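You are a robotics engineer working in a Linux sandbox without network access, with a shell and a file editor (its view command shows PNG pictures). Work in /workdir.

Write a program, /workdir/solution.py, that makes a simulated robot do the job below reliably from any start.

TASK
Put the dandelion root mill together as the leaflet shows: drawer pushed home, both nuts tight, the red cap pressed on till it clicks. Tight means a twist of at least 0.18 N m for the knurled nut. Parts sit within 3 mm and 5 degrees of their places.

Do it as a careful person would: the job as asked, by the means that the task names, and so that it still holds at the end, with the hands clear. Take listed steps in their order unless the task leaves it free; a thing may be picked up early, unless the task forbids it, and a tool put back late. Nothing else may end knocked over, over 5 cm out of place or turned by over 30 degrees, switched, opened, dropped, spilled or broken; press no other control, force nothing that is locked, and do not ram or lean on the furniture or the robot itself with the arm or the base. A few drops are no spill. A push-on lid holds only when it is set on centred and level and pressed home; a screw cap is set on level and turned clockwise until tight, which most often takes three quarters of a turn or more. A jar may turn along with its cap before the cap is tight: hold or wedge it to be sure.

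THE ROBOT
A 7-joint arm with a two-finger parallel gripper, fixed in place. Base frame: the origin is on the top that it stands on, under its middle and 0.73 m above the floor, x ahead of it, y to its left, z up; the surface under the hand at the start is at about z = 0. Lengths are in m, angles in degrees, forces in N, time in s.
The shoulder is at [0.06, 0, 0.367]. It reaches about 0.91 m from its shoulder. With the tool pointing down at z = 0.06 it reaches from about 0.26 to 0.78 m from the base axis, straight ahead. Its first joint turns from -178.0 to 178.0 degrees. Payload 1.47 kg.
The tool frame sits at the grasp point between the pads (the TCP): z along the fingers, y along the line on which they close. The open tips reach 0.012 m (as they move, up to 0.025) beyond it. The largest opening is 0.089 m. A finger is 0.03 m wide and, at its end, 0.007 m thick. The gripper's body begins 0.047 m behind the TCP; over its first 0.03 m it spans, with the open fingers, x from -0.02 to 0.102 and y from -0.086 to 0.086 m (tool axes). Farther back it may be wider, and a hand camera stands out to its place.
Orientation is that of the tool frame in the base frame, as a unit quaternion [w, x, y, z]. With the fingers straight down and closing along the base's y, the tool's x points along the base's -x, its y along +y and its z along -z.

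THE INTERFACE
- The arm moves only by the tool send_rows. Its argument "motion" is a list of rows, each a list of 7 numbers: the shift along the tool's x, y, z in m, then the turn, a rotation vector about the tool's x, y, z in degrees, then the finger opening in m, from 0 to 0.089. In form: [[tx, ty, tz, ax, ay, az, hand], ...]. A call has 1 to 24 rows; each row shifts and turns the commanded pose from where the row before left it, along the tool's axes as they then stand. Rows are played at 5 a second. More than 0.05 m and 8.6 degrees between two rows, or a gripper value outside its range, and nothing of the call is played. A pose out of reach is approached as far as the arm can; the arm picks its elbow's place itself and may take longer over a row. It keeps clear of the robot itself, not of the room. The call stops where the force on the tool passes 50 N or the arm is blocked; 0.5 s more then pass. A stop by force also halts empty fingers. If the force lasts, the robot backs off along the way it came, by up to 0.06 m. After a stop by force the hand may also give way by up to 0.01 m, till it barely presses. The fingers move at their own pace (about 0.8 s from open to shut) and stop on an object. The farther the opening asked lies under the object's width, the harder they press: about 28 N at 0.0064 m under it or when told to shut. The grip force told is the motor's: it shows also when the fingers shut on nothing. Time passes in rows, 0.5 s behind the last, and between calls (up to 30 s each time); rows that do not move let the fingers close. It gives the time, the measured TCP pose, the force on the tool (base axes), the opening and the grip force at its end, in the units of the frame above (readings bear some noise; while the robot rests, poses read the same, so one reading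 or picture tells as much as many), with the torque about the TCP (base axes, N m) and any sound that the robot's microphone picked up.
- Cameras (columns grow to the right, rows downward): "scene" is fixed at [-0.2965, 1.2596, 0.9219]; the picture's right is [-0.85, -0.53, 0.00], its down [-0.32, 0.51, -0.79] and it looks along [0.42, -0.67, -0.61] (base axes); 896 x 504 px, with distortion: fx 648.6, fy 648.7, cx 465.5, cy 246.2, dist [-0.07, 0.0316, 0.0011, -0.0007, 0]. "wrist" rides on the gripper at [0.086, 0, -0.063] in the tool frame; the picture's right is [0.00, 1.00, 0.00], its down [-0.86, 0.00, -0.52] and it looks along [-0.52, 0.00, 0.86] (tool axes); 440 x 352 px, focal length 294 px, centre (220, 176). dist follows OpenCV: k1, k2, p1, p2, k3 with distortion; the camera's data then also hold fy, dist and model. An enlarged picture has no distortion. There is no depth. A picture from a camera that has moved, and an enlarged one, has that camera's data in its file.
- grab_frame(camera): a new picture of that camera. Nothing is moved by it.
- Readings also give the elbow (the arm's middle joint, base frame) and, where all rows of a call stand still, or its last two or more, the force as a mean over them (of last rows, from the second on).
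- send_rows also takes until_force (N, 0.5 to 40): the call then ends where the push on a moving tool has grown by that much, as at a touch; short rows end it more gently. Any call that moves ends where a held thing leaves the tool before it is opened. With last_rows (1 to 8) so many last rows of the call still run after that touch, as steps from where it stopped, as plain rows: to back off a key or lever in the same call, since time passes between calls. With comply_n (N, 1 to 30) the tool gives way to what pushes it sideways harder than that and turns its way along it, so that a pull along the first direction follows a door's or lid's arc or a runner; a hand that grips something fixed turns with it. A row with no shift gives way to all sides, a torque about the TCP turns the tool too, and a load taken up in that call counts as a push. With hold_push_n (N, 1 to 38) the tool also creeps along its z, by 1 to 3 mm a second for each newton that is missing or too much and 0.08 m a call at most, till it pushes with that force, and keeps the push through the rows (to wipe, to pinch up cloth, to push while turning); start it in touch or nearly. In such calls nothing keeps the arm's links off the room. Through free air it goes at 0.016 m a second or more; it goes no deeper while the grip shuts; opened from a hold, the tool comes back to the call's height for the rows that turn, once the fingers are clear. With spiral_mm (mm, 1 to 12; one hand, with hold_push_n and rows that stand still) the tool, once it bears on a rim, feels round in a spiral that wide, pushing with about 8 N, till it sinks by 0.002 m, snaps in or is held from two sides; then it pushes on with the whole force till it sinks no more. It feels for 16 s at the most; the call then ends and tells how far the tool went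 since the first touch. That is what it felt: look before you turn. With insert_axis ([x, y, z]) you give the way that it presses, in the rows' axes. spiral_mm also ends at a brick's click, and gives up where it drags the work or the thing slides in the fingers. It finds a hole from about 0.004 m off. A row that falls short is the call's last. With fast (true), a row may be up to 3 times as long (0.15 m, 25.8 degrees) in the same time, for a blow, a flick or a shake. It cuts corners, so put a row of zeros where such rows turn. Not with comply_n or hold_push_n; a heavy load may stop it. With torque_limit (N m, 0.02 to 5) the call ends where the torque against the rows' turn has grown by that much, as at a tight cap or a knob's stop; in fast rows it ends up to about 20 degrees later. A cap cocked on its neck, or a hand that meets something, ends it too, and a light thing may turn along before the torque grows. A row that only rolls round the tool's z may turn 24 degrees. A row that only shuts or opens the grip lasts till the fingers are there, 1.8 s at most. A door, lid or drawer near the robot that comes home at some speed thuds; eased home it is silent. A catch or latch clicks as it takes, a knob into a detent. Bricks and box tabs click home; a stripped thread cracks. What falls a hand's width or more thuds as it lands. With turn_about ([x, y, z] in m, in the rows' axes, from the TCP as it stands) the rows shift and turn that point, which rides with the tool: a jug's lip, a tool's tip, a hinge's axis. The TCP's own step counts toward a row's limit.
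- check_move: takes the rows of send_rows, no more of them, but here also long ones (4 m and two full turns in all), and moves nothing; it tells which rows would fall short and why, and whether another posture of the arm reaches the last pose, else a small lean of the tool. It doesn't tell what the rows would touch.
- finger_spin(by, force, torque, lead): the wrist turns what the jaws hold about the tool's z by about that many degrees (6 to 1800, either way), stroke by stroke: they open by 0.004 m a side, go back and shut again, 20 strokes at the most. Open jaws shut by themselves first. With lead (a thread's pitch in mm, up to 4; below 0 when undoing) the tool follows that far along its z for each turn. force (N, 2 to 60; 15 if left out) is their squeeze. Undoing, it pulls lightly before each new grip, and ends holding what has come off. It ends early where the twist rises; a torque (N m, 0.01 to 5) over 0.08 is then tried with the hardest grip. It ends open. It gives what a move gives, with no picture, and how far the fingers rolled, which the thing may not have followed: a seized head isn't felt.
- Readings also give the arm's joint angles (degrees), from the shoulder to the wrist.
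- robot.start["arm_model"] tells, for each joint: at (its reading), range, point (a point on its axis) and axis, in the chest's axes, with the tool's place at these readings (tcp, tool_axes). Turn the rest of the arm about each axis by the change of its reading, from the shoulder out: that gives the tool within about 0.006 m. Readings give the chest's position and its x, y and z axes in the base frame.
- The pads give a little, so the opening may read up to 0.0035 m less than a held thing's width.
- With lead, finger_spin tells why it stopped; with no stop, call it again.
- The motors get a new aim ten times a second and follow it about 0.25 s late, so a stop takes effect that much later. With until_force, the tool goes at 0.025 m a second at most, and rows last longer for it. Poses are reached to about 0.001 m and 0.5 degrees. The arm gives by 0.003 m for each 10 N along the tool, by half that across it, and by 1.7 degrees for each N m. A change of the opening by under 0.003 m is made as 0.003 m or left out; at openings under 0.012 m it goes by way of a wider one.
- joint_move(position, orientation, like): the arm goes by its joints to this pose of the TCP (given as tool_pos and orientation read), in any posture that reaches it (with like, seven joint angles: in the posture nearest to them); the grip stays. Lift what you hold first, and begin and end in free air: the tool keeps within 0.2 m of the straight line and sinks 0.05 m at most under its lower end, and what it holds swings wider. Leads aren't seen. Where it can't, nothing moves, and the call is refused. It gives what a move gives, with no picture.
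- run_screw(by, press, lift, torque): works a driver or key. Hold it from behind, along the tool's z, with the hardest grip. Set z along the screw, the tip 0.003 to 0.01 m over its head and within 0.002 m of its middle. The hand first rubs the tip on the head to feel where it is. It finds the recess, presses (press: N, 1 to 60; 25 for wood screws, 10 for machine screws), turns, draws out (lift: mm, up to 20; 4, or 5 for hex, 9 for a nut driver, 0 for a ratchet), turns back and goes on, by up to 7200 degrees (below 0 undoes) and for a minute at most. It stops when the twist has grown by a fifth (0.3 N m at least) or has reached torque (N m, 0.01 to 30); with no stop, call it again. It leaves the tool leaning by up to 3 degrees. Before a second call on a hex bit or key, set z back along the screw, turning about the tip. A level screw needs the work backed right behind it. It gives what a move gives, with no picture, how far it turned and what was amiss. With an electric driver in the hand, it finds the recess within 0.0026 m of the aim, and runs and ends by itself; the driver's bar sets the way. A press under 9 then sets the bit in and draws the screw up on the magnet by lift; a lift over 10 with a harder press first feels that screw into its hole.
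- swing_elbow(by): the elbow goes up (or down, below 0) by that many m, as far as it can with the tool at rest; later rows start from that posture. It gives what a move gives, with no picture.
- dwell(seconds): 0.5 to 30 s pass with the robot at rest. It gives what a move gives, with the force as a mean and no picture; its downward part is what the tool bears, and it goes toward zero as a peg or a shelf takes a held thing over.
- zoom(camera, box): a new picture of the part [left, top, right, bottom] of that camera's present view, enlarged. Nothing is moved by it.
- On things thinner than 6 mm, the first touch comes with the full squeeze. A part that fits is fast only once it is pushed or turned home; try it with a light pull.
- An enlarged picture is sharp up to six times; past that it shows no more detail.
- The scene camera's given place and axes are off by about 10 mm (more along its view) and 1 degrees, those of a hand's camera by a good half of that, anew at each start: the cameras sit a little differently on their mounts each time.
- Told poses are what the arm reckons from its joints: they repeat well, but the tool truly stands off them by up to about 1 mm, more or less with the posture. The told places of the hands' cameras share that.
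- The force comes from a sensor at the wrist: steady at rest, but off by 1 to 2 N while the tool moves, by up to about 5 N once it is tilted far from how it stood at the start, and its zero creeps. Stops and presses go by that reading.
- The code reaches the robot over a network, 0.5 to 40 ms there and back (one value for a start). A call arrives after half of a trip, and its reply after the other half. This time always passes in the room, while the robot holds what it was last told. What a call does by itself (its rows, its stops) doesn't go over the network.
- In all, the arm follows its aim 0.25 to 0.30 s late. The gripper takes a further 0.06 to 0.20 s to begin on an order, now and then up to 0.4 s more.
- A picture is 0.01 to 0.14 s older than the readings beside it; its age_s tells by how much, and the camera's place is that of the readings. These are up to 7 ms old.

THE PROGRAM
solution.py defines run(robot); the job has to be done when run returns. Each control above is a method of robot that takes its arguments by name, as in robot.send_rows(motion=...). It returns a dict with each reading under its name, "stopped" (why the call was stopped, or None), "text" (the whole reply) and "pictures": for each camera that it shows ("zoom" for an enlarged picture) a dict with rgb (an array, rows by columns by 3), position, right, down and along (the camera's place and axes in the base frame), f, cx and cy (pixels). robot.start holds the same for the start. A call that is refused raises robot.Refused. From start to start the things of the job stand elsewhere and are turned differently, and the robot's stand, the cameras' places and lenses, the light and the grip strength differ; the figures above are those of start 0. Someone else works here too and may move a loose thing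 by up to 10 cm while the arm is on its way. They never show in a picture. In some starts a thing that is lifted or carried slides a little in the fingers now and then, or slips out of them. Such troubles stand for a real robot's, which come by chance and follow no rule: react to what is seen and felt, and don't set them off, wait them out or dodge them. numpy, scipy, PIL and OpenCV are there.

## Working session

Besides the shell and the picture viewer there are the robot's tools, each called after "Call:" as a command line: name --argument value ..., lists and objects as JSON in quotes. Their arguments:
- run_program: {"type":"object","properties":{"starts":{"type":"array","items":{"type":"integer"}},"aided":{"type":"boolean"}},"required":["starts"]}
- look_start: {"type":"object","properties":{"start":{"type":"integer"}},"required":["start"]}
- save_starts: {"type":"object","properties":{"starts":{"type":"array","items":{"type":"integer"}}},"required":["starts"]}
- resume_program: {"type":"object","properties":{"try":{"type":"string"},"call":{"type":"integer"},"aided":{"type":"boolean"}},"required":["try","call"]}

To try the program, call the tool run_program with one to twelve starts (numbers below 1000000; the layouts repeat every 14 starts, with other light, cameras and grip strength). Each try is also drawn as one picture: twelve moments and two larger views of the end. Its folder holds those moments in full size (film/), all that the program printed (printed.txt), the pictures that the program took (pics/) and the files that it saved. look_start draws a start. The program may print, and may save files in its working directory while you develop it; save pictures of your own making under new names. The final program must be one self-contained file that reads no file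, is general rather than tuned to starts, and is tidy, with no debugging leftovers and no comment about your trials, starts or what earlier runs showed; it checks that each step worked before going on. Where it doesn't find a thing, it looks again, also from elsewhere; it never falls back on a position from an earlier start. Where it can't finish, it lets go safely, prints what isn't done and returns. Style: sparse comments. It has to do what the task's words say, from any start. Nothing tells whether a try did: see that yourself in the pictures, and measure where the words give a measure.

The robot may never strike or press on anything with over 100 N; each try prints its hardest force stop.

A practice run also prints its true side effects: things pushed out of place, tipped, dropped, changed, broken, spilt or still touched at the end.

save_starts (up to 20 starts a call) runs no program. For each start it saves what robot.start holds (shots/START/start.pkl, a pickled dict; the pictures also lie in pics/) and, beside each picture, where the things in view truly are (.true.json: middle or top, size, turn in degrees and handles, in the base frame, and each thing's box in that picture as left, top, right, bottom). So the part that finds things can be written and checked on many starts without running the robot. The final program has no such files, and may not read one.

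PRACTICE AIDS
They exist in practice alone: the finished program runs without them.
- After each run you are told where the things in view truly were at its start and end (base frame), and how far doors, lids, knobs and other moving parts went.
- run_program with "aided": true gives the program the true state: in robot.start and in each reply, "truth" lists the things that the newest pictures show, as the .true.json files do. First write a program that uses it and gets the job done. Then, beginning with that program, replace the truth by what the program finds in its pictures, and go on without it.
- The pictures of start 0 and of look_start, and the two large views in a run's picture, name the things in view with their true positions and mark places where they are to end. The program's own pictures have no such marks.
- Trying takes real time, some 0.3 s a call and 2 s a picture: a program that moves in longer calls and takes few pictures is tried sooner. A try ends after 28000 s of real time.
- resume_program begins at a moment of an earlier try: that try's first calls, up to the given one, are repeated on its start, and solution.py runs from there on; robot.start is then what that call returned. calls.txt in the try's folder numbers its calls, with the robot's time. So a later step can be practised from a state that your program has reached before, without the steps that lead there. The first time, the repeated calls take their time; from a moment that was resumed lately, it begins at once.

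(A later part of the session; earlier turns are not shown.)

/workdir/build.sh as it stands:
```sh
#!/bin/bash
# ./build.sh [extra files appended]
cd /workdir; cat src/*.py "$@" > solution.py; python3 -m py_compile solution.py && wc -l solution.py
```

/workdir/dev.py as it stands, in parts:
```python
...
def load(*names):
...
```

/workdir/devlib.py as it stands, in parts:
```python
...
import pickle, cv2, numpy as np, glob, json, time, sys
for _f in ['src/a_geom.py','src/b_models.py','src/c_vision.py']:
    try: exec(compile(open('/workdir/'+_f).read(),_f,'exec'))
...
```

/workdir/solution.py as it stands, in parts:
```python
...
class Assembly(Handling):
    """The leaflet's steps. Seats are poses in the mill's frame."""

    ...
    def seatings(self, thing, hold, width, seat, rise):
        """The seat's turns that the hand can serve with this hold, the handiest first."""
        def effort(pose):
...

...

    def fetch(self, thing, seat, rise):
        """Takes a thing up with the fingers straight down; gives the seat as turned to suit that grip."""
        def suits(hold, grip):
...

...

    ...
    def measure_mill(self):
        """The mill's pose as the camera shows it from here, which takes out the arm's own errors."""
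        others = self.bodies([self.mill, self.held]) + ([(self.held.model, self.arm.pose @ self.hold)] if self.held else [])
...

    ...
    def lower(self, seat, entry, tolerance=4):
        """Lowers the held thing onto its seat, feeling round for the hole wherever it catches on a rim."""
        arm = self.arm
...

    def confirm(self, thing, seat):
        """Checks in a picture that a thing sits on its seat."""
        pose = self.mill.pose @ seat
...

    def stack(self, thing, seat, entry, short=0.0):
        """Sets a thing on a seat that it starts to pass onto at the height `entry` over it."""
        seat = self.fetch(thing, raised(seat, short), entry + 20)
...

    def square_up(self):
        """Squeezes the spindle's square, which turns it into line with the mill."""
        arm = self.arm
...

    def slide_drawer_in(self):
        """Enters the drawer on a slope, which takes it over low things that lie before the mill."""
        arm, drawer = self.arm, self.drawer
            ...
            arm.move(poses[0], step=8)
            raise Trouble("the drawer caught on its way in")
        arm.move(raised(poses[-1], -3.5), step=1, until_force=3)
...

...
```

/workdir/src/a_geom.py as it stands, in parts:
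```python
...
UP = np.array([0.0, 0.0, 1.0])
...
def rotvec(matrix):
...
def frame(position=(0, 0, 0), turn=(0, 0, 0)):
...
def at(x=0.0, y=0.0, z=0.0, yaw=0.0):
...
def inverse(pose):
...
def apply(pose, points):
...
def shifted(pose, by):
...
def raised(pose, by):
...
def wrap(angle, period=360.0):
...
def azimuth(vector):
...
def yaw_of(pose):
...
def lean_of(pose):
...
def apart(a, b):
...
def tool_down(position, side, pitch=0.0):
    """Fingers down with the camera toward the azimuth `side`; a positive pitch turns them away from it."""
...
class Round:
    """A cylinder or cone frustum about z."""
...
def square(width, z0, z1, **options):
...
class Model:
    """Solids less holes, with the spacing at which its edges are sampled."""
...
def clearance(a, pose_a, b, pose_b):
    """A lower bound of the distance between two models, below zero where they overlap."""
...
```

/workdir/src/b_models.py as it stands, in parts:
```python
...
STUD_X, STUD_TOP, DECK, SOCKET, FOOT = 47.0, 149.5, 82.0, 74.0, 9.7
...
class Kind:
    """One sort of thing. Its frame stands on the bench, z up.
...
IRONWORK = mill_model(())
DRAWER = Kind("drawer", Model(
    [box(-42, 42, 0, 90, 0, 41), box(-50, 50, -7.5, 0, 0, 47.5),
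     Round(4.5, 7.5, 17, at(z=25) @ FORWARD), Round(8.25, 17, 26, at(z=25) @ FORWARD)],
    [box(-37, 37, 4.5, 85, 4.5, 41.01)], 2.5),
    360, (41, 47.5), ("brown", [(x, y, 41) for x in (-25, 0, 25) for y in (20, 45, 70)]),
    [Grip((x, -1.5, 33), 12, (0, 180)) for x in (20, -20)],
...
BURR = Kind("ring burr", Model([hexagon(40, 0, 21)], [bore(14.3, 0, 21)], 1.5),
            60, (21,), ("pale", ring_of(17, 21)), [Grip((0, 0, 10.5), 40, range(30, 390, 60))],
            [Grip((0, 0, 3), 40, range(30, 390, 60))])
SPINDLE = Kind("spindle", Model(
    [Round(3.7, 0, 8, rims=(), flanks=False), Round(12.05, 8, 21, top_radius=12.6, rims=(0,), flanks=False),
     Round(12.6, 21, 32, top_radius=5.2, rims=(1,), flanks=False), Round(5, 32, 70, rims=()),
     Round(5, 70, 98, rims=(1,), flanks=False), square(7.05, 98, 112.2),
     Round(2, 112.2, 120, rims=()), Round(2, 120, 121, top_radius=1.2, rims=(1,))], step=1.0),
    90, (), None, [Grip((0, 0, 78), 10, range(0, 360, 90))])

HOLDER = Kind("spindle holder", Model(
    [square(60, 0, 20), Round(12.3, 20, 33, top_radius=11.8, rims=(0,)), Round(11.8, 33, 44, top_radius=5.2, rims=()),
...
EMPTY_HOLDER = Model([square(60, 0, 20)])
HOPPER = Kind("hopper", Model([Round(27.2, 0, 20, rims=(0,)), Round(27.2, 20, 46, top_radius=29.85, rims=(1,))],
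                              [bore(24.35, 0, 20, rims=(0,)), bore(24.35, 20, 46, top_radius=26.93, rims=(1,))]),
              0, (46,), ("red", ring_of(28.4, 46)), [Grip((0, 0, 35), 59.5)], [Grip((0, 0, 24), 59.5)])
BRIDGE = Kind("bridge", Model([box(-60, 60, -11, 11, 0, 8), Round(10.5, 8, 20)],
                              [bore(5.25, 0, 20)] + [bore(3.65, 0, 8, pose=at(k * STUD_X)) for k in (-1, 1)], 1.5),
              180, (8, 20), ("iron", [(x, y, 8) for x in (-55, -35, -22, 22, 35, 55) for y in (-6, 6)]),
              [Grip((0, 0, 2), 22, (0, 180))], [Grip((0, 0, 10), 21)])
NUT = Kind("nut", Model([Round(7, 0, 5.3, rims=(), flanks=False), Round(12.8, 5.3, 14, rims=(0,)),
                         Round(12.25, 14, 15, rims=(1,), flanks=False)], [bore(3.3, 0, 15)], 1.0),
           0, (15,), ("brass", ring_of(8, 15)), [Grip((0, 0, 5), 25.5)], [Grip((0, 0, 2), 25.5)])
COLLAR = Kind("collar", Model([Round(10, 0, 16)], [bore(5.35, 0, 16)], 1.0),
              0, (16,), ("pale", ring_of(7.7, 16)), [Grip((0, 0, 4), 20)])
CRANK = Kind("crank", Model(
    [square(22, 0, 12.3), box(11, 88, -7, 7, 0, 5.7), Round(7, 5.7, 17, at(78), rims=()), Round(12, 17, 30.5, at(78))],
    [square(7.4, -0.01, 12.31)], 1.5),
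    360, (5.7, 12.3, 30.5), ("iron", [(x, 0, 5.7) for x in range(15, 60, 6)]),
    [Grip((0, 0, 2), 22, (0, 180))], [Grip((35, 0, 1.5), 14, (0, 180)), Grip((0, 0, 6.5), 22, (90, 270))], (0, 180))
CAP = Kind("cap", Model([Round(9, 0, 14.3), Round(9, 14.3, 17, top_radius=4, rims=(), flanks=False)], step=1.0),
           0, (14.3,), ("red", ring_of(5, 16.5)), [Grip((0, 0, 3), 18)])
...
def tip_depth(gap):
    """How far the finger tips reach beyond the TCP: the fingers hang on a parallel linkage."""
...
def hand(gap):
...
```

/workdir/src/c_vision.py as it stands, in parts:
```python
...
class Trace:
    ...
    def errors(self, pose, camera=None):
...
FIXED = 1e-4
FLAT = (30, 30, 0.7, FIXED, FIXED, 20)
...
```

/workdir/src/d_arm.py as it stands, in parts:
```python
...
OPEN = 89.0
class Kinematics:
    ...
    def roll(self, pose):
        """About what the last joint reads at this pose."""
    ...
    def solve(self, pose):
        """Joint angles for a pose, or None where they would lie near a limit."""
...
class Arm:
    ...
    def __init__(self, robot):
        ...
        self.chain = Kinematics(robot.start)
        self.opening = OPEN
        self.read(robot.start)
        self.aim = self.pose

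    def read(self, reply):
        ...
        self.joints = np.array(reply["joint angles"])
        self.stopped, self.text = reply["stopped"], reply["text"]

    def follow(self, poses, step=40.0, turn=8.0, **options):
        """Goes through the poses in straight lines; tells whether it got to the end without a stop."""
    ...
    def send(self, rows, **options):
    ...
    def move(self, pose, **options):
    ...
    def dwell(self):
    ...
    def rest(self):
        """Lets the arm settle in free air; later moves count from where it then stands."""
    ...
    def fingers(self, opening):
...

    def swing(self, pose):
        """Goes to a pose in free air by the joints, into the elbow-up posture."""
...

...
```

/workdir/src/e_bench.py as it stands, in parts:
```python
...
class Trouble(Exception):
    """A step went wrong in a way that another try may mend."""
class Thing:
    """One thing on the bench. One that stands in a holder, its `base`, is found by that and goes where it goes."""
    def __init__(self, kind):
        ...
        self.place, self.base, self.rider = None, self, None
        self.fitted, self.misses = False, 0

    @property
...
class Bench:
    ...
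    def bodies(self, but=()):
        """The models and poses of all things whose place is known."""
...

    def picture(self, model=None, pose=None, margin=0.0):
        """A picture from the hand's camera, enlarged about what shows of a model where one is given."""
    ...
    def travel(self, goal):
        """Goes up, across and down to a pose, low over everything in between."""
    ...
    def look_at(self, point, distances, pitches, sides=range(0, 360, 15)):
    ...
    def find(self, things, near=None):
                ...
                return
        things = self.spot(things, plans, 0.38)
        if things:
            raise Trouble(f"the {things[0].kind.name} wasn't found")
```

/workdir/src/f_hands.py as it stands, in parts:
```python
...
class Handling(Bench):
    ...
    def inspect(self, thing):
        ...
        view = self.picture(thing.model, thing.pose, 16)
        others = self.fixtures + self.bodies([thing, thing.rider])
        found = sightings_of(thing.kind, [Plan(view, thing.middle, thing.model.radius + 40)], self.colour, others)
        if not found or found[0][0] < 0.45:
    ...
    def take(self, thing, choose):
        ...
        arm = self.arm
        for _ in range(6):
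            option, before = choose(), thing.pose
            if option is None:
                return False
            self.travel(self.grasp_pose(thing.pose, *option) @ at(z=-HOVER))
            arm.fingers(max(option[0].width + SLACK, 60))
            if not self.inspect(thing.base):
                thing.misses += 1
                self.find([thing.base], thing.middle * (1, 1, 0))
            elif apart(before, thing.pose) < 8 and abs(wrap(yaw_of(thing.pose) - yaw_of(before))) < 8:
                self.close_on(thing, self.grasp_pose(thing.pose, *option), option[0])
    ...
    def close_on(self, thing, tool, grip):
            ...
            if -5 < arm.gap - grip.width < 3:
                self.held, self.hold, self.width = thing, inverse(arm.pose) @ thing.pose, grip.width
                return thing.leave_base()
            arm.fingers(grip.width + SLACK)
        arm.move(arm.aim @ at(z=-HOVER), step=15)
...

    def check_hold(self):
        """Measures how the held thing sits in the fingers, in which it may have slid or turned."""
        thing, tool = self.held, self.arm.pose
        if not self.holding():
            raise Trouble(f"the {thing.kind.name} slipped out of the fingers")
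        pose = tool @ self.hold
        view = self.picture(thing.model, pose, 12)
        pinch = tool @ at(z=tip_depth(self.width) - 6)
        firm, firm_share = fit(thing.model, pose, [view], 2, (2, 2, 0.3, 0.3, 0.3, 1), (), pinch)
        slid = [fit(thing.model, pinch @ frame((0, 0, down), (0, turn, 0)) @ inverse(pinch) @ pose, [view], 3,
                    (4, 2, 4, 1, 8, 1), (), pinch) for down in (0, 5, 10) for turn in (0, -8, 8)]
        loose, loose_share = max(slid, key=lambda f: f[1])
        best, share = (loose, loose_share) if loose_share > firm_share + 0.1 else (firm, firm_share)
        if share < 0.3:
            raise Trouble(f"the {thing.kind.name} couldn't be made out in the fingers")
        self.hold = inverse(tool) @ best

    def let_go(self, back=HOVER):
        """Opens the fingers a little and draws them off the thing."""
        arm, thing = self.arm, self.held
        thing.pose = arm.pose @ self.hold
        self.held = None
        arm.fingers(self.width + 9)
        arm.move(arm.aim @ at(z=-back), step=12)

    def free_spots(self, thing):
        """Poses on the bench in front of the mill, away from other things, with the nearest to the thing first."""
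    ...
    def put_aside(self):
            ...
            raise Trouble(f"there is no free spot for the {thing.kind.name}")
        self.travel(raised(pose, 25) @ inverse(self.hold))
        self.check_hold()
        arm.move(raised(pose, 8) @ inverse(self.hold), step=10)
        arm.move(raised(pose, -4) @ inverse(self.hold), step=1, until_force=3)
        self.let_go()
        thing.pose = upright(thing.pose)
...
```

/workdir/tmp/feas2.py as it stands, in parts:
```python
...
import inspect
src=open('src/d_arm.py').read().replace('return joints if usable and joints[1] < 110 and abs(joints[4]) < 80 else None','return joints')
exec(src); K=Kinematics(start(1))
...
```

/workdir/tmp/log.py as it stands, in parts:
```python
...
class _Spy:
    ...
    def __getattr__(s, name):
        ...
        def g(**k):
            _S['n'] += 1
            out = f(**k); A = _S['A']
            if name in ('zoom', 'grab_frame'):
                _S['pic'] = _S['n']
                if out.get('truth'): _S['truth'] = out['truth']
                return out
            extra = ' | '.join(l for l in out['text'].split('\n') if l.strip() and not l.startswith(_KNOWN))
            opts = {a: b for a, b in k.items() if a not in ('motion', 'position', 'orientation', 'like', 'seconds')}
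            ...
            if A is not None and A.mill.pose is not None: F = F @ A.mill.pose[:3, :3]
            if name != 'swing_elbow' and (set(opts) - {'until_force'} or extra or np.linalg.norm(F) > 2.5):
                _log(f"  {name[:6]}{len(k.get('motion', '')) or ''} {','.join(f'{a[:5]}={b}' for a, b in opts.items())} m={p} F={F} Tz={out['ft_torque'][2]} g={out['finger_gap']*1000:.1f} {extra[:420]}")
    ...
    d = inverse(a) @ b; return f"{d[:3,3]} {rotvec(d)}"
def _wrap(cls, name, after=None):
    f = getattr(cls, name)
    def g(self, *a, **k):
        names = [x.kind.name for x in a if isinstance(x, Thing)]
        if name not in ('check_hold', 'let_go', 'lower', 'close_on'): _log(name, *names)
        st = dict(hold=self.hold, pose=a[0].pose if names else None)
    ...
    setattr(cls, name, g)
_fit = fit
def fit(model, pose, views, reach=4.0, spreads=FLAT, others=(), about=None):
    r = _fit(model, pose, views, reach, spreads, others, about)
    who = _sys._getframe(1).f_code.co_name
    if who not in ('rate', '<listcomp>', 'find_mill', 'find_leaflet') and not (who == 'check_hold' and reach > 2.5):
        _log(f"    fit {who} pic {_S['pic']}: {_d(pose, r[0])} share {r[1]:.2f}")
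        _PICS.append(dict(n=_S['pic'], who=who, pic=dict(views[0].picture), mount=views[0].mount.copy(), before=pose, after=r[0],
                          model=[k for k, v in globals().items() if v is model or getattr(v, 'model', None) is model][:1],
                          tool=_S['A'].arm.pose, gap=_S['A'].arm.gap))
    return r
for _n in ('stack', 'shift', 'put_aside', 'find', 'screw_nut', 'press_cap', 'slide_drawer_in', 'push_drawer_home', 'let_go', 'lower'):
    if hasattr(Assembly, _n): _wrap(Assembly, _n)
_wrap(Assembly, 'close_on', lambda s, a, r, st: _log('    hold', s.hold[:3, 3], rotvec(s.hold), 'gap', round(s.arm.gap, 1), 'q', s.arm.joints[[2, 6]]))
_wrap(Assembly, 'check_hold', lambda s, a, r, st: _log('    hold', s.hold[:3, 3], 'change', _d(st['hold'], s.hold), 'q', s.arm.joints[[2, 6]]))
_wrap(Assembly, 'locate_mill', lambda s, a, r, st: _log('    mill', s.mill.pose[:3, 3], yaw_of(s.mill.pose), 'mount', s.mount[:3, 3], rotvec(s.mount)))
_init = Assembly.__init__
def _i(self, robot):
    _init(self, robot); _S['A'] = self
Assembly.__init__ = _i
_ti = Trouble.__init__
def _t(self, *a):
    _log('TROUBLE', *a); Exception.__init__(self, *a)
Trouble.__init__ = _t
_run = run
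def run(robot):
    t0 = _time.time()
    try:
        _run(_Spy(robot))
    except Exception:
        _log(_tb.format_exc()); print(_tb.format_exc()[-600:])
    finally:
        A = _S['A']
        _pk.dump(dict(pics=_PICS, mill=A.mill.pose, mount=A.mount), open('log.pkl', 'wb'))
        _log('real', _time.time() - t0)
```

View /workdir/tmp/m.png

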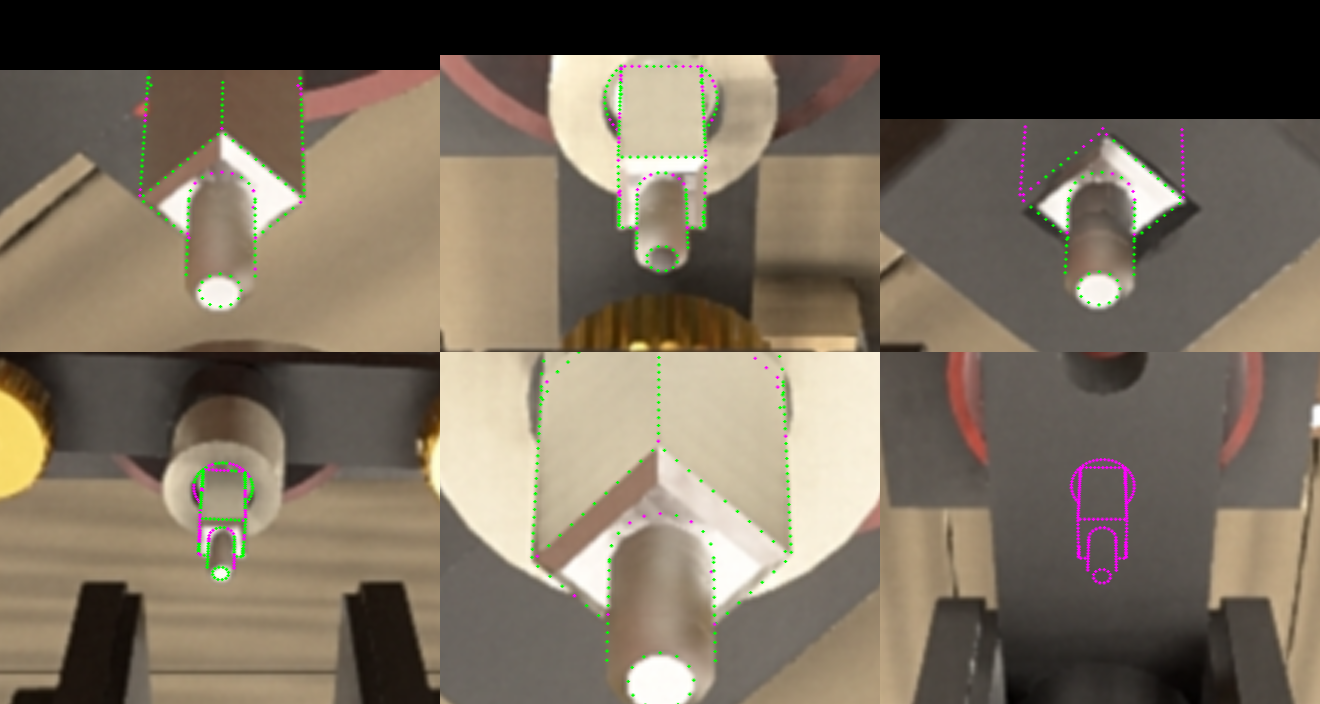

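```bash
cd /workdir && cp -r src tmp/src_011 && python3 - <<'E'
s=open('src/b_models.py').read()
s=s.replace('''HOLDER = Kind(''','''SPINDLE_TIP = Model([Round(5, 90, 98, rims=(1,), flanks=False), square(7.05, 98, 112.2), Round(2, 112.2, 114, rims=(), flanks=False),
                     Round(2, 114, 120, rims=()), Round(2, 120, 121, top_radius=1.2, rims=(1,))], step=0.6)

HOLDER = Kind(''',1)
open('src/b_models.py','w').write(s)

s=open('src/d_arm.py').read()
s=s.replace('''        self.opening = OPEN
        self.read(robot.start)''','''        self.opening, self.clicks = OPEN, 0
        self.read(robot.start)''')
s=s.replace('''        self.stopped, self.text = reply["stopped"], reply["text"]
''','''        self.stopped, self.text = reply["stopped"], reply["text"]
        self.clicks += sum(line.count("click") for line in self.text.splitlines() if line.startswith("heard"))
''')
s=s.replace('''    def swing(self, pose):''','''    def press(self, force, rows=1, **options):
        """Pushes straight down with a set force."""
        axis = [float(v) for v in -UP @ self.aim[:3, :3]]
        self.send([[0] * 6] * rows, hold_push_n=force, insert_axis=axis, **options)

    def spin(self, by, torque):
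        """Screws down what stands between the fingers; tells whether the twist rose to the torque."""
        self.read(self.robot.finger_spin(by=float(by), force=15, torque=torque, lead=float(np.sign(by))))
        self.aim, self.opening = self.pose, self.gap
        return "rose to the torque" in self.text

    def swing(self, pose):''')
open('src/d_arm.py','w').write(s)

s=open('src/e_bench.py').read()
s=s.replace('''        self.fitted, self.misses = False, 0
''','''        self.fitted, self.misses, self.near = False, 0, None
''')
s=s.replace('''    def picture(self''','''    def surroundings(self, but=()):
        """What may hide something from the camera: the other things, with the held one where it hangs."""
        hanging = [] if self.held is None or self.held in but else [(self.held.model, self.arm.pose @ self.hold)]
        return self.fixtures + self.bodies([*but, self.held]) + hanging

    def picture(self''')
s=s.replace('''        things = self.spot(things, plans, 0.38)
        if things:
            raise Trouble(f"the {things[0].kind.name} wasn't found")
''','''        self.spot(things, plans, 0.38)
''')
open('src/e_bench.py','w').write(s)

s=open('src/f_hands.py').read()
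s=s.replace('''        others = self.fixtures + self.bodies([thing, thing.rider])
''','''        others = self.surroundings([thing, thing.rider])
''')
s=s.replace('''        for _ in range(6):
            option, before = choose(), thing.pose
''','''        for _ in range(6):
            if thing.pose is None:
                self.find([thing.base], thing.near)
            if thing.pose is None:
                raise Trouble(f"the {thing.kind.name} wasn't found")
            option, before = choose(), thing.pose
''')
s=s.replace('''                thing.misses += 1
                self.find([thing.base], thing.middle * (1, 1, 0))
''','''                thing.misses += 1
                thing.near, thing.base.pose = thing.middle * (1, 1, 0), None
''')
s=s.replace('''                self.held, self.hold, self.width = thing, inverse(arm.pose) @ thing.pose, grip.width
''','''                self.held, self.hold, self.width = thing, inverse(arm.pose) @ thing.pose, grip.width
                self.hold[1, 3] = (inverse(tool) @ thing.pose)[1, 3]
''')
a=s.index('    def check_hold'); b=s.index('    def let_go')
s=s[:a]+'''    def check_hold(self):
        """Measures how the held thing sits in the fingers, where it may have slid or turned; tells whether it was made out."""
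        thing, tool = self.held, self.arm.pose
        if not self.holding():
            raise Trouble(f"the {thing.kind.name} slipped out of the fingers")
        pose, others = tool @ self.hold, self.surroundings([thing])
        view = self.picture(thing.model, pose, 12)
        pinch = tool @ at(z=tip_depth(self.width) - 6)

        def fitted(guess, slide, turn, reach, spreads):
            moved = pinch @ frame(slide, (0, turn, 0)) @ inverse(pinch)
            return fit(thing.model, moved @ guess, [view], reach, spreads, others, pinch)

        best, share = max((fitted(pose, (x, y, 0), 0, 2, (2, 2, 0.3, 0.3, 0.7, 1))
                           for x, y in ((0, 0), (0, -1.5), (0, 1.5), (-2, 0), (2, 0))), key=lambda f: f[1])
        if share < 0.85:
            slid = [fitted(best, (x, 0, z), turn, 3, (4, 1, 4, 0.5, 8, 0.5))
                    for x, z in ((0, 0), (0, 4), (0, 8), (-5, 3), (5, 3)) for turn in (0, -8, 8)]
            loose, loose_share = max(slid, key=lambda f: f[1])
            if loose_share > share + 0.1:
                best, share = loose, loose_share
        if share > 0.5:
            self.hold = inverse(tool) @ best
        return share > 0.5

'''+s[b:]
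s=s.replace('''        self.travel(raised(pose, 25) @ inverse(self.hold))
        self.check_hold()
        arm.move(raised(pose, 8) @ inverse(self.hold), step=10)
        arm.move(raised(pose, -4) @ inverse(self.hold), step=1, until_force=3)
''','''        self.travel(raised(pose, 30) @ inverse(self.hold))
        self.check_hold()
        if arm.move(raised(pose, 6) @ inverse(self.hold), step=4, until_force=4):
            arm.move(raised(pose, -4) @ inverse(self.hold), step=1, until_force=3)
''')
open('src/f_hands.py','w').write(s)
E
cat > src/g_mill.py <<'E'


# ---------------------------------------------------------------- the job

NUT_SEAT, TIGHT, TRIES = 136.0, 0.28, 6


class Assembly(Handling):
    """The leaflet's steps. Seats are poses in the mill's frame."""

    def __init__(self, robot):
        super().__init__(robot)
        self.drawer, self.holder, self.hopper, self.bridge = Thing(DRAWER), Thing(HOLDER), Thing(HOPPER), Thing(BRIDGE)
        self.crank, self.burr, self.nuts = Thing(CRANK), Thing(BURR), [Thing(NUT), Thing(NUT)]
        self.collar, self.cap, self.spindle = Thing(COLLAR), Thing(CAP), Thing(SPINDLE)
        self.loose = [self.drawer, self.holder, self.hopper, self.bridge, self.crank, self.burr, *self.nuts, self.collar, self.cap]
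        self.things += self.loose + [self.spindle]
        self.spindle.base, self.holder.rider = self.holder, self.spindle
        self.nut_tools = {}
        self.todo = [
            ("finding the mill", self.locate_mill),
            ("finding the parts", self.survey),
            ("the drawer in its slot", self.slide_drawer_in),
            ("the drawer pushed home", self.push_drawer_home),
            ("the ring burr", lambda: self.stack(self.burr, at(z=SOCKET), 8)),
            ("the spindle", lambda: self.stack(self.spindle, at(z=66), 29)),
            ("the hopper", lambda: self.stack(self.hopper, at(z=DECK), 100, 5)),
            ("the bridge", lambda: self.stack(self.bridge, at(z=128), 59)),
            ("the left nut", lambda: self.start_nut(self.nuts[0], -STUD_X)),
            ("the left nut run down", lambda: self.run_down(self.nuts[0])),
            ("the right nut", lambda: self.start_nut(self.nuts[1], STUD_X)),
            ("both nuts tight", self.tighten_nuts),
            ("the collar", lambda: self.stack(self.collar, at(z=148), 39)),
            ("the crank", self.fit_crank),
            ("the cap", self.set_cap),
            ("the cap pressed on", self.press_cap),
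            ("the crank in line with the bridge", self.aim_crank)]

    def survey(self):
        self.find([thing for thing in self.loose if not thing.fitted and (thing.kind is not HOLDER or thing.rider)])

    def seatings(self, thing, hold, width, seat, rise):
        """The seat's turns that the hand can serve with this hold, the handiest first."""
        def effort(pose):
            tool = self.mill.pose @ pose @ inverse(hold)
            room = min(self.room(raised(tool, up), width + 9, [thing]) for up in (0, rise / 2, rise))
            reached = all(self.arm.chain.solve(raised(tool, up)) is not None for up in (0, rise))
            return abs(self.arm.chain.roll(tool)) + 6 * max(0, 12 - room) if reached and room > 0.5 else np.inf

        poses = [seat @ at(yaw=yaw) for yaw in range(0, 360, thing.kind.period or 15)]
        rated = sorted(((effort(pose), k) for k, pose in enumerate(poses)))
        return [poses[k] for cost, k in rated if cost < np.inf]

    def fetch(self, thing, seat, rise):
        """Takes a thing up with the fingers straight down; gives the seat as turned to suit that grip."""
        def suits(hold, grip):
            return not thing.kind.period or self.seatings(thing, hold, grip.width, seat, rise)

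        for _ in range(3):
            if self.held is thing:
                break
            if self.take(thing, lambda: self.best_grasp(thing, thing.kind.grips, (0,), suits)):
                self.lift()
            else:
                self.shift(thing)
        seats = self.held is thing and self.seatings(thing, self.hold, self.width, seat, rise)
        if not seats:
            raise Trouble(f"there is no grip on the {thing.kind.name} that reaches its seat")
        return seats[0]

    def line_up(self, thing, seat, rise):
        """Brings a thing over its seat; gives the seat's pose as the camera shows it from there."""
        seat = self.fetch(thing, seat, rise)
        self.travel(self.mill.pose @ raised(seat, rise) @ inverse(self.hold))
        if not self.check_hold():
            raise Trouble(f"the {thing.kind.name} couldn't be made out in the fingers")
        mill = self.measure_mill()
        pose = mill @ seat
        if thing in (self.collar, self.crank, self.cap):
            tip = self.measure_tip(mill)
            pose = at(*tip[:2, 3], pose[2, 3], yaw_of(pose) + wrap(yaw_of(tip) - yaw_of(pose), 90) * (thing is self.crank))
        if self.room(pose @ inverse(self.hold), self.width + 9, [thing]) < 0:
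            raise Trouble(f"the {thing.kind.name} has slid in the fingers")
        return pose

    def measure_mill(self):
        """The mill's pose as the camera shows it from here, which takes out the arm's own errors."""
        others = self.surroundings([self.mill])
        mill, share = fit(IRONWORK, self.mill.pose, [self.picture()], 2.5, (3, 3, 1, FIXED, FIXED, 1), others)
        return mill if share > 0.4 else self.mill.pose

    def measure_tip(self, mill):
        """Where the spindle's tip stands and how its square is turned."""
        pose, others = mill @ at(z=66), self.surroundings([self.spindle])
        view = self.picture(SPINDLE_TIP, pose, 8)
        tip, share = max((fit(SPINDLE_TIP, pose @ at(*off, 0, yaw), [view], 2, (2, 2, FIXED, FIXED, FIXED, 10), others)
                          for yaw in (0, -22, 22, 45) for off in ((0, 0), (-1.5, 0), (1.5, 0), (0, -1.5), (0, 1.5))),
                         key=lambda f: f[1])
        return tip if share > 0.5 else pose

    def height_over(self, seat):
        return (inverse(seat) @ self.arm.pose @ self.hold)[2, 3]

    def ease(self, zero):
        """Gives way to what pushes the hand."""
        self.arm.dwell()
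        push = self.arm.force - zero
        if np.linalg.norm(push) > 2:
            self.arm.move(shifted(self.arm.aim, push * (0.15, 0.15, 0.25)))

    def lower(self, seat, entry, tolerance=3):
        """Lowers the held thing onto its seat, feeling round for the hole wherever it catches on a rim."""
        arm, thing = self.arm, self.held
        arm.move(raised(seat, entry + 4) @ inverse(self.hold), step=4, until_force=5)
        arm.rest()
        zero = arm.force
        for _ in range(4):
            arm.move(raised(arm.aim, -self.height_over(seat) - 1.5), step=1.2, until_force=4)
            if self.height_over(seat) > tolerance:
                self.check_hold()
                if np.linalg.norm((inverse(seat) @ arm.pose @ self.hold)[:2, 3]) > 4:
                    break
            if self.height_over(seat) > tolerance:
                arm.press(10, spiral_mm=4)
            self.ease(zero)
            if self.height_over(seat) < tolerance and self.holding():
                return
        arm.move(raised(arm.aim, entry + 10 - self.height_over(seat)), step=4, until_force=15)
        raise Trouble(f"the {thing.kind.name} didn't go down on its seat")

    def measure(self, thing, pose, spreads):
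        """A fitted thing's pose in a close picture, or None where it isn't there. Looks from elsewhere before saying so."""
        top = apply(pose, thing.model.middle)
        side = azimuth(self.arm.pose[:3, 0])
        for turn in (None, 60, -60):
            if turn is not None and not self.look_at(top, (200, 260), (0, -15), [side + turn + k for k in (0, -20, 20)]):
                continue
            view, others = self.picture(thing.model, pose, 10), self.surroundings([thing])
            seen, share = max((fit(thing.model, raised(pose, up), [view], 2.5, spreads, others) for up in (0, -2.5, 2.5)),
                              key=lambda f: f[1])
            if share > 0.55:
                return seen
        return None

    def confirm(self, thing, pose, tolerance=3.0):
        """Checks in a picture that a thing sits on its seat."""
        seen = self.measure(thing, pose, (1, 1, 2, 0.5, 0.5, 3))
        if seen is None or apart(seen, pose) > tolerance:
            thing.pose, thing.near, thing.fitted = None, pose[:3, 3] * (1, 1, 0), False
            raise Trouble(f"the {thing.kind.name} isn't on its seat")
        thing.pose, thing.fitted = pose, True

    def stack(self, thing, seat, entry, short=0.0):
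        """Sets a thing on a seat that it starts to pass onto at the height `entry` over it."""
        pose = self.line_up(thing, raised(seat, short), entry + 20)
        self.lower(pose, entry)
        self.let_go()
        self.confirm(thing, raised(pose, -short))

    def slide_drawer_in(self):
        """Enters the drawer on a slope, which takes it over low things that lie before the mill."""
        arm, drawer = self.arm, self.drawer
        way = [frame((0, y, 23.5 - 0.096 * (y + 115)), (-5.5, 0, 0)) for y in (-148, -124, -100)] + [at(0, -88, FOOT + 2.5)]
        for thing in self.loose[1:]:
            if thing.pose is not None and min(clearance(drawer.model, self.mill.pose @ p, thing.model, thing.pose) for p in way) < 3:
                self.shift(thing)
        mill = self.line_up(drawer, way[0], 40) @ inverse(way[0])
        poses = [mill @ pose @ inverse(self.hold) for pose in way]
        if not (arm.move(poses[0], step=4, until_force=5) and arm.follow(poses[1:], step=2.5, turn=1.5, until_force=6)):
            arm.move(poses[0], step=8)
            raise Trouble("the drawer caught on its way in")
        arm.move(raised(poses[-1], -3.5), step=1, until_force=3)
        self.let_go()
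        drawer.fitted = True

    def push_drawer_home(self):
        arm, drawer = self.arm, self.drawer
        home = self.mill.pose @ at(0, -50, FOOT)
        inward = home[:3, 1]
        arm.fingers(0)
        for side, reach in ((-90, 15), (0, 7), (180, 7)):
            end = home @ tool_down((0, -26 - reach, 20), side) @ at(z=-tip_depth(0))
            start = shifted(end, -55 * inward)
            if all(arm.chain.solve(pose) is not None and self.room(pose, 0, [drawer]) > 3 for pose in (start, end)):
                break
        self.travel(raised(start, 30))
        if not arm.move(start, step=4, until_force=5):
            raise Trouble("something lies before the drawer")
        zero = arm.force
        arm.move(shifted(end, -6 * inward), step=4, until_force=25)
        for force in (15, 38):
            arm.dwell()
            arm.move(shifted(end, 9 * inward), step=1, until_force=float(np.clip(force - (zero - arm.force) @ inward, 2, 40)))
            arm.dwell()
            if (end - arm.pose)[:3, 3] @ inward < 1.8:
                break
        arm.follow([shifted(arm.aim, -15 * inward), raised(shifted(arm.aim, -35 * inward), 70)], step=12)
        seen = self.measure(drawer, home, (1, 5, 0.3, 0.3, 0.3, 2))
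        if seen is None or apart(seen, home) > 2.5:
            raise Trouble("the drawer isn't home")
        drawer.pose = home

    def start_nut(self, nut, x):
        """Sets a nut on its stud and gives it the first turns."""
        arm = self.arm
        pose = self.line_up(nut, at(x, 0, NUT_SEAT), 35)
        if 180 - lean_of(self.hold) > 2 or abs(self.hold[0, 3]) > 3.5:
            raise Trouble("the nut has slid in the fingers")
        self.lower(pose, STUD_TOP - NUT_SEAT, 10)
        self.held = None
        arm.spin(720, TIGHT)
        nut.pose, nut.fitted, self.nut_tools[nut] = pose, True, arm.pose
        if self.nut_height(nut) is None:
            nut.pose, nut.near, nut.fitted = None, pose[:3, 3] * (1, 1, 0), False
            raise Trouble("the nut isn't on its stud")

    def nut_height(self, nut):
        """How far a nut stands over its seat, or None where it isn't seen on its stud."""
        seat = self.measure_mill() @ inverse(self.mill.pose) @ nut.pose
        view, others = self.picture(nut.model, raised(seat, 3), 10), self.surroundings([nut])
        seen, share = max((fit(nut.model, raised(seat, up), [view], 2, (0.3, 0.3, 5, FIXED, FIXED, FIXED), others)
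                           for up in (0, 2, 4, 6, 8)), key=lambda f: f[1])
        return seen[2, 3] - seat[2, 3] if share > 0.5 else None

    def turn_nut(self, nut, by):
        """Goes back to a nut if need be and turns it; tells whether it came tight."""
        arm, tool = self.arm, self.nut_tools[nut]
        if apart(arm.pose, tool) > 1:
            arm.fingers(38)
            self.travel(raised(tool, 25))
            if not arm.move(tool, step=3, until_force=5):
                raise Trouble("the fingers didn't get round the nut")
        tight = arm.spin(by, TIGHT)
        self.nut_tools[nut] = arm.pose
        return tight

    def run_down(self, nut):
        """Leaves the first nut just short of the bridge: tightened alone it would lever the far end up."""
        for _ in range(8):
            height = self.nut_height(nut)
            if height is not None and height < 1.1:
                return
            if self.turn_nut(nut, 180 if height is None else 360 * min(height - 0.6, 2.4)):
                self.turn_nut(nut, -360)
        raise Trouble("the nut doesn't run down its stud")

    def tighten_nuts(self):
        for nut in (self.nuts[1], self.nuts[0], self.nuts[1]):
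            if not any(self.turn_nut(nut, 900) for _ in range(5)):
                raise Trouble("a nut doesn't come tight")
            height = self.nut_height(nut)
            if height is None or height > 2.5:
                self.turn_nut(nut, -360)
                raise Trouble("a nut binds above its seat")
        self.arm.move(raised(self.arm.aim, 60), step=15)

    def turn_crank(self):
        """Turns the held crank about the spindle till it points to the right, along the bridge."""
        pose = self.arm.aim @ self.hold
        turn = wrap(yaw_of(self.mill.pose) - yaw_of(self.arm.pose @ self.hold))
        self.arm.move(pose @ at(yaw=turn) @ inverse(self.hold), turn=2, torque_limit=0.6)

    def fit_crank(self):
        pose = self.line_up(self.crank, at(z=164), 43)
        self.lower(pose, 23)
        self.turn_crank()
        self.let_go()
        self.confirm(self.crank, at(*pose[:3, 3], yaw_of(self.mill.pose)))

    def set_cap(self):
        arm = self.arm
        pose = self.line_up(self.cap, at(z=177), 32)
        arm.clicks = 0
        self.lower(pose, 10, 7)
        arm.press(37, rows=10)
        arm.move(raised(arm.aim, 10), step=3) if False else None
        self.let_go()
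        self.confirm(self.cap, pose, 6)

    def press_cap(self):
        """Presses with the shut finger tips where the cap hasn't clicked yet."""
        arm = self.arm
        if not arm.clicks:
            tool = tool_down(apply(self.cap.pose, (0, 0, CAP.height)), azimuth(arm.aim[:3, 0])) @ at(z=-tip_depth(0))
            arm.fingers(0)
            self.travel(raised(tool, 25))
            arm.move(raised(tool, -3), step=2, until_force=4)
            arm.move(raised(arm.aim, -18), step=1, until_force=40)
            arm.move(raised(tool, 40), step=10)
        if not arm.clicks:
            raise Trouble("the cap didn't click")

    def aim_crank(self):
        """Checks that the crank still points along the bridge, and turns it back if it doesn't."""
        pass

    def recover(self):
        """Empties the hand after a step has gone wrong, and notes where a lost thing fell."""
        arm, thing = self.arm, self.held
        arm.rest()
        if thing is not None and not self.holding():
            self.held, thing.pose = None, None
            thing.near = apply(arm.pose @ self.hold, thing.model.middle) * (1, 1, 0)
        elif thing is not None and thing is not self.spindle:
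            self.put_aside()
        self.straighten()

    def withdraw(self):
        self.arm.move(raised(self.arm.aim, max(0.0, 330 - self.arm.aim[2, 3])), step=20)

    def build(self):
        failures = 0
        while self.todo and failures < TRIES:
            try:
                if failures:
                    self.recover()
                self.todo[0][1]()
                del self.todo[0]
                failures = 0
            except (Trouble, self.robot.Refused) as trouble:
                failures += 1
                print(f"{self.todo[0][0]}: {trouble}")
        self.withdraw()
        print("Not done: " + "; ".join(name for name, _ in self.todo) if self.todo else "The mill is put together.")


def run(robot):
    Assembly(robot).build()
E
sed -i '/if False else None/d' src/g_mill.py
python3 - <<'E'
s=open('/workdir/tmp/log.py').read()
a=s.index('_fit = fit'); b=s.index('_init = Assembly.__init__')
s=s[:a]+'''_fit = fit
_BEST = {}
def fit(model, pose, views, reach=4.0, spreads=FLAT, others=(), about=None):
    r = _fit(model, pose, views, reach, spreads, others, about)
    f = _sys._getframe(1)
    while f.f_code.co_name in ('<genexpr>', '<listcomp>', 'fitted'): f = f.f_back
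    who = f.f_code.co_name
    if who not in ('rate', 'find_mill', 'find_leaflet'):
        A = _S['A']; key = _S['pic']
        if key not in _BEST or r[1] > _BEST[key]['share'] or who == 'inspect':
            _BEST[key] = dict(n=key, who=who, pic=dict(views[0].picture), mount=views[0].mount.copy(), before=_BEST.get(key, dict(before=pose))['before'], after=r[0], share=r[1],
                          model=[k for k, v in globals().items() if v is model or getattr(v, 'model', None) is model][:1], tool=A.arm.pose, gap=A.arm.gap)
    return r
def _last(): 
    b = _BEST.get(_S['pic']); return f"pic {b['n']} share {b['share']:.2f}" if b else f"pic {_S['pic']} nofit"
def _m(s, p):
    if p is None: return None
    d = inverse(s.mill.pose) @ p; return f"{d[:3,3]} yaw {yaw_of(d):.1f} lean {lean_of(d):.1f}"
for _n in ('stack', 'shift', 'put_aside', 'find', 'start_nut', 'run_down', 'tighten_nuts', 'fit_crank', 'set_cap', 'press_cap', 'aim_crank', 'slide_drawer_in', 'push_drawer_home', 'recover', 'stand_up'):
    if hasattr(Assembly, _n): _wrap(Assembly, _n, (lambda s, a, r, st: _log('    found', *[(t.kind.name, _m(s, t.pose)) for t in a[0] if len(a[0]) < 3 or t.pose is None])) if _n == 'find' else None)
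_wrap(Assembly, 'inspect', lambda s, a, r, st: _log('    inspect', r, _last(), _d(st['pose'], a[0].pose)), 0)
_wrap(Assembly, 'close_on', lambda s, a, r, st: _log('    grip', s.hold[:3, 3], 'gap', round(s.arm.gap, 1), 'q', s.arm.joints[[2, 6]]), 0)
_wrap(Assembly, 'check_hold', lambda s, a, r, st: _log('    hold', r, _last(), s.hold[:3, 3], 'turn', rotvec(s.hold @ inverse(st['hold'])), 'gap', round(s.arm.gap, 1), 'q', s.arm.joints[[2, 6]]), 0)
_wrap(Assembly, 'measure_mill', lambda s, a, r, st: _log('    mill', _last(), _m(s, r)) if _BEST[_S['pic']]['share'] < 0.6 or apart(r, s.mill.pose) > 0.8 else 0, 0)
_wrap(Assembly, 'measure_tip', lambda s, a, r, st: _log('    tip', _last(), _m(s, r)), 0)
_wrap(Assembly, 'measure', lambda s, a, r, st: _log('    seen', _last(), _m(s, r)), 0)
_wrap(Assembly, 'nut_height', lambda s, a, r, st: _log('    nut', _last(), r and round(r, 2)), 0)
_wrap(Assembly, 'lower', lambda s, a, r, st: _log('    lowered', _m(s, s.arm.pose @ s.hold)), 0)
_wrap(Assembly, 'locate_mill', lambda s, a, r, st: _log('    mill', s.mill.pose[:3, 3], round(yaw_of(s.mill.pose), 1), 'mount', s.mount[:3, 3], rotvec(s.mount)))
_STATES = {}
def _state(A):
    ix = {id(t): k for k, t in enumerate(A.things)}; f = lambda t: None if t is None else ix[id(t)]
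    return dict(left=len(A.todo), mount=A.mount.copy(), lens=A.lens, leaflet=getattr(A, 'leaflet', None), colour=A.colour, held=f(A.held), hold=A.hold, width=A.width,
                aim=A.arm.aim, opening=A.arm.opening, clicks=A.arm.clicks, nut_tools={f(k): v for k, v in A.nut_tools.items()},
                things=[dict(place=t.place, base=f(t.base), rider=f(t.rider), fitted=t.fitted, misses=t.misses, near=t.near, empty=t.model is EMPTY_HOLDER) for t in A.things],
                start={k: v for k, v in _S['start'].items() if k in ('arm_model', 'chest position')})
def _restore(A, s):
    g = lambda k: None if k is None else A.things[k]
    A.todo = A.todo[-s['left']:]; A.mount[:] = s['mount']; A.lens = s['lens']; A.colour = s['colour']; A.place_leaflet(s['leaflet'])
    A.held, A.hold, A.width = g(s['held']), s['hold'], s['width']; A.arm.aim, A.arm.opening, A.arm.clicks = s['aim'], s['opening'], s['clicks']
    A.nut_tools = {g(k): v for k, v in s['nut_tools'].items()}
    for t, d in zip(A.things, s['things']):
        t.place, t.base, t.rider, t.fitted, t.misses, t.near = d['place'], g(d['base']), g(d['rider']), d['fitted'], d['misses'], d['near']
        if d['empty']: t.model = EMPTY_HOLDER
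def _marked(name, f):
    def g():
        _STATES[_S['n']] = _pk.loads(_pk.dumps(_state(_S['A']))); _log(f"== {name} (t={_S.get('t', 0):.0f} real={_time.time() - _S['t0']:.0f})"); f()
    return g
_init = Assembly.__init__
def _i(self, robot):
    _init(self, robot); _S['A'] = self
    if _RESUME: _restore(self, _RESUME)
    self.todo = [(n, _marked(n, f)) for n, f in self.todo]
Assembly.__init__ = _i
def _t(self, *a):
    _log('TROUBLE', *a); Exception.__init__(self, *a)
Trouble.__init__ = _t
_run = run
_RESUME = None
def run(robot):
    _S['t0'] = _time.time(); spy = _Spy(robot)
    if _RESUME:
        spy.start = dict(robot.start, **_RESUME['start']); _S['n'] = _RESUME['n']
        if 'wrist' not in spy.start.get('pictures', {}): spy.start['pictures'] = spy.grab_frame(camera='wrist')['pictures']
    _S['start'] = spy.start
    try:
        _run(spy)
    except Exception:
        _log(_tb.format_exc()); print(_tb.format_exc()[-600:])
    finally:
        A = _S['A']
        _pk.dump(dict(pics=list(_BEST.values()), mill=A.mill.pose, mount=A.mount, states=_STATES, extra=_PICS), open('log.pkl', 'wb'))
        _log('end t', _S.get('t'), 'real', round(_time.time() - _S['t0']))
'''
s=s.replace("def _wrap(cls, name, after=None):","def _wrap(cls, name, after=None, say=1):").replace("if name not in ('check_hold', 'let_go', 'lower', 'close_on'): _log(name, *names)","if say and name in ('shift', 'put_aside', 'find', 'recover', 'stand_up'): _log(name, *names)")
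s=s.replace("out = f(**k); A = _S['A']","out = f(**k); A = _S['A']; _S['t'] = out.get('clock', _S.get('t'))")
s=s.replace("""            if name in ('zoom', 'grab_frame'):
                _S['pic'] = _S['n']
""","""            if name in ('zoom', 'grab_frame'):
                _S['pic'] = _S['n']
                if name == 'grab_frame' and _sys._getframe(2).f_code.co_name == 'plans':
                    _PICS.append(dict(n=_S['n'], pic=dict(out['pictures']['wrist']), tool=A.arm.pose, gap=A.arm.gap))
""")
s=s.replace("""if name != 'swing_elbow' and (set(opts) - {'until_force'} or extra or np.linalg.norm(F) > 2.5):""","""extra = _re.sub(r'stopped in row \\d+: FORCE', 'F!', extra); opts.pop('insert_axis', 0)
            if name != 'swing_elbow' and (set(opts) - {'until_force', 'like'} or extra or np.linalg.norm(F) > 3.5):""")
s=s.replace("""(("; the""","""((" the""")
open('/workdir/tmp/log.py','w').write(s)
E
cat > resume.sh <<'E'
#!/bin/bash
# ./resume.sh run call : dev build that resumes from the state logged at that call
cd /workdir; python3 - "$@" <<'P'
import sys,glob,pickle,base64
L=pickle.load(open(glob.glob(f'runs/{sys.argv[1]}*')[0]+'/log.pkl','rb')); n=int(sys.argv[2]); s=L['states'][n]; s['n']=n
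open('tmp/resume.py','w').write(f"import base64\n_RESUME = _pk.loads(base64.b64decode({base64.b64encode(pickle.dumps(s))!r}))\n")
P
./build.sh tmp/log.py tmp/resume.py
E
chmod +x resume.sh; ./build.sh tmp/log.py; sed -n 8,35p tmp/log.py
```

```text
1637 solution.py
    print(_re.sub(r'(?<=\S) +', ' ', ' '.join(map(str, (_S['n'], *a)))).replace('[ ', '[').replace(' ]', ']').replace('-0. ', '0 ').replace('-0.]', '0]').replace('0. ', '0 ').replace('0.]', '0]'), file=_L, flush=True)
_KNOWN = ('clock', 'tool_pos', 'orientation', 'ft_force', 'ft_torque', 'finger_gap', 'finger_force', 'joint angles', 'elbow', 'chest', 'joints allow', 'mean force', 'out of reach, approached as far as the arm can: row 1')
class _Spy:
    def __init__(s, r): s._r = r; s.start = r.start; s.Refused = r.Refused
    def __getattr__(s, name):
        f = getattr(s._r, name)
        def g(**k):
            _S['n'] += 1
            out = f(**k); A = _S['A']; _S['t'] = out.get('clock', _S.get('t'))
            if name in ('zoom', 'grab_frame'):
                _S['pic'] = _S['n']
                if name == 'grab_frame' and _sys._getframe(2).f_code.co_name == 'plans':
                    _PICS.append(dict(n=_S['n'], pic=dict(out['pictures']['wrist']), tool=A.arm.pose, gap=A.arm.gap))
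                if out.get('truth'): _S['truth'] = out['truth']
                return out
            extra = ' | '.join(l for l in out['text'].split('\n') if l.strip() and not l.startswith(_KNOWN))
            opts = {a: b for a, b in k.items() if a not in ('motion', 'position', 'orientation', 'like', 'seconds')}
            p = np.array(out['tool_pos']) * 1000
            if A is not None and A.mill.pose is not None: p = apply(inverse(A.mill.pose), p)
            for a, b in (('the force on the tool changed by as much as was asked', 'FORCE'), ("; the commanded pose now lies on the row's line, as far along as the tool got", '')):
                extra = extra.replace(a, b)
            F = np.array(out['ft_force'])
            if A is not None and A.mill.pose is not None: F = F @ A.mill.pose[:3, :3]
            extra = _re.sub(r'stopped in row \d+: FORCE', 'F!', extra); opts.pop('insert_axis', 0)
            if name != 'swing_elbow' and (set(opts) - {'until_force', 'like'} or extra or np.linalg.norm(F) > 3.5):
                _log(f"  {name[:6]}{len(k.get('motion', '')) or ''} {','.join(f'{a[:5]}={b}' for a, b in opts.items())} m={p} F={F} Tz={out['ft_torque'][2]} g={out['finger_gap']*1000:.1f} {extra[:420]}")
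            return out
        return g
```

Call:
run_program --starts '[14,15]'

```text
start 14: the program ran to its end; ended at 137 s after 68 calls; force stops 0; side effects: none; picture: runs/012_start14/film.png
truly, at the start (base frame, m): grounds drawer middle [0.231, 0.592, 0.024], turned 56.0 degrees; ring burr middle [0.293, 0.183, 0.011], turned 175.0 degrees; burr spindle middle [0.494, 0.381, 0.073], turned -105.0 degrees; mill hopper middle [0.486, 0.571, 0.023], turned -77.0 degrees; bearing bridge middle [0.397, 0.141, 0.01], turned -107.0 degrees; spacer collar middle [0.268, 0.701, 0.008], turned -103.0 degrees; mill crank middle [0.192, 0.334, 0.017], turned 146.0 degrees; knurled nut middle [0.203, 0.099, 0.008], turned -96.0 degrees; knurled nut middle [0.289, 0.113, 0.008], turned 96.0 degrees; spindle cap middle [0.357, 0.721, 0.009], turned 24.0 degrees; mill leaflet middle [0.55, 0.075, 0.133], turned -89.0 degrees; spindle holder middle [0.494, 0.381, 0.01], turned -105.0 degrees
truly, at the end (base frame, m): grounds drawer middle [0.231, 0.592, 0.024], turned 56.0 degrees; ring burr middle [0.293, 0.183, 0.011], turned 175.0 degrees; burr spindle middle [0.494, 0.381, 0.073], turned -105.0 degrees; mill hopper middle [0.486, 0.571, 0.023], turned -77.0 degrees; bearing bridge middle [0.397, 0.141, 0.01], turned -107.0 degrees; spacer collar middle [0.268, 0.701, 0.008], turned -103.0 degrees; mill crank middle [0.192, 0.334, 0.017], turned 146.0 degrees; knurled nut middle [0.203, 0.099, 0.008], turned -96.0 degrees; knurled nut middle [0.289, 0.113, 0.008], turned 96.0 degrees; spindle cap middle [0.357, 0.721, 0.009], turned 24.0 degrees; spindle holder middle [0.494, 0.381, 0.01], turned -105.0 degrees; flower sign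 middle [0.415, 0.875, 0.038], turned -90.0 degrees; lettuce sign middle [0.359, 0.875, 0.038], turned -90.0 degrees
finding the parts: the arm didn't get where it was sent (None)
finding the parts: the arm didn't get where it was sent (None)
finding the parts: the arm didn't get where it was sent (None)
finding the parts: the arm didn't get where it was sent (None)
finding the parts: the arm didn't get where it was sent (None)
finding the parts: the arm didn't get where it was sent (None)
Not done: finding the parts; the drawer in its slot; the drawer pushed home; the ring burr; the spindle; the hopper; the bridge; the left nut; the left nut run down; the right nut; both nuts tight; the collar; the crank; the cap; the cap pressed on; the crank in line with the bridge

start 15: the program ran to its end; ended at 1079 s after 411 calls; force stops 0; side effects: none; picture: runs/012_start15/film.png
truly, at the start (base frame, m): grounds drawer middle [0.369, 0.299, 0.024], turned -109.0 degrees; ring burr middle [0.697, -0.23, 0.011], turned 21.0 degrees; burr spindle middle [0.628, 0.07, 0.073], turned -40.0 degrees; mill hopper middle [0.337, 0.011, 0.023], turned -75.0 degrees; bearing bridge middle [0.711, -0.062, 0.01], turned -50.0 degrees; spacer collar middle [0.467, 0.17, 0.008], turned 42.0 degrees; mill crank middle [0.526, -0.263, 0.017], turned -32.0 degrees; knurled nut middle [0.38, -0.057, 0.008], turned -6.0 degrees; knurled nut middle [0.604, -0.358, 0.008], turned 124.0 degrees; spindle cap middle [0.423, -0.097, 0.009], turned 25.0 degrees; lettuce sign middle [0.201, 0.307, 0.038], turned -45.0 degrees; spindle holder middle [0.628, 0.07, 0.01], turned -40.0 degrees; flower sign middle [0.24, 0.347, 0.038], turned -45.0 degrees
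truly, at the end (base frame, m): grounds drawer middle [0.512, -0.012, 0.034], turned -45.0 degrees; ring burr middle [0.525, 0.001, 0.085], turned 15.0 degrees; burr spindle middle [0.525, 0.001, 0.127], turned -41.0 degrees; mill hopper middle [0.524, 0.002, 0.105], turned -77.0 degrees; bearing bridge middle [0.525, 0.001, 0.138], turned -45.0 degrees; spacer collar middle [0.525, 0.001, 0.156], turned 18.0 degrees; mill crank middle [0.556, -0.026, 0.178], turned -41.0 degrees; knurled nut middle [0.558, -0.032, 0.144], turned 24.0 degrees; knurled nut middle [0.491, 0.035, 0.144], turned -54.0 degrees; spindle cap middle [0.526, 0.0, 0.188], turned 49.0 degrees; spindle holder middle [0.628, 0.069, 0.01], turned -40.0 degrees; mill leaflet middle [0.891, -0.054, 0.133], turned -45.0 degrees
the drawer in its slot: the drawer caught on its way in
the cap pressed on: the cap didn't click
the cap pressed on: the cap didn't click
the cap pressed on: the cap didn't click
the cap pressed on: the cap didn't click
the cap pressed on: the cap didn't click
the cap pressed on: the cap didn't click
Not done: the cap pressed on; the crank in line with the bridge
```

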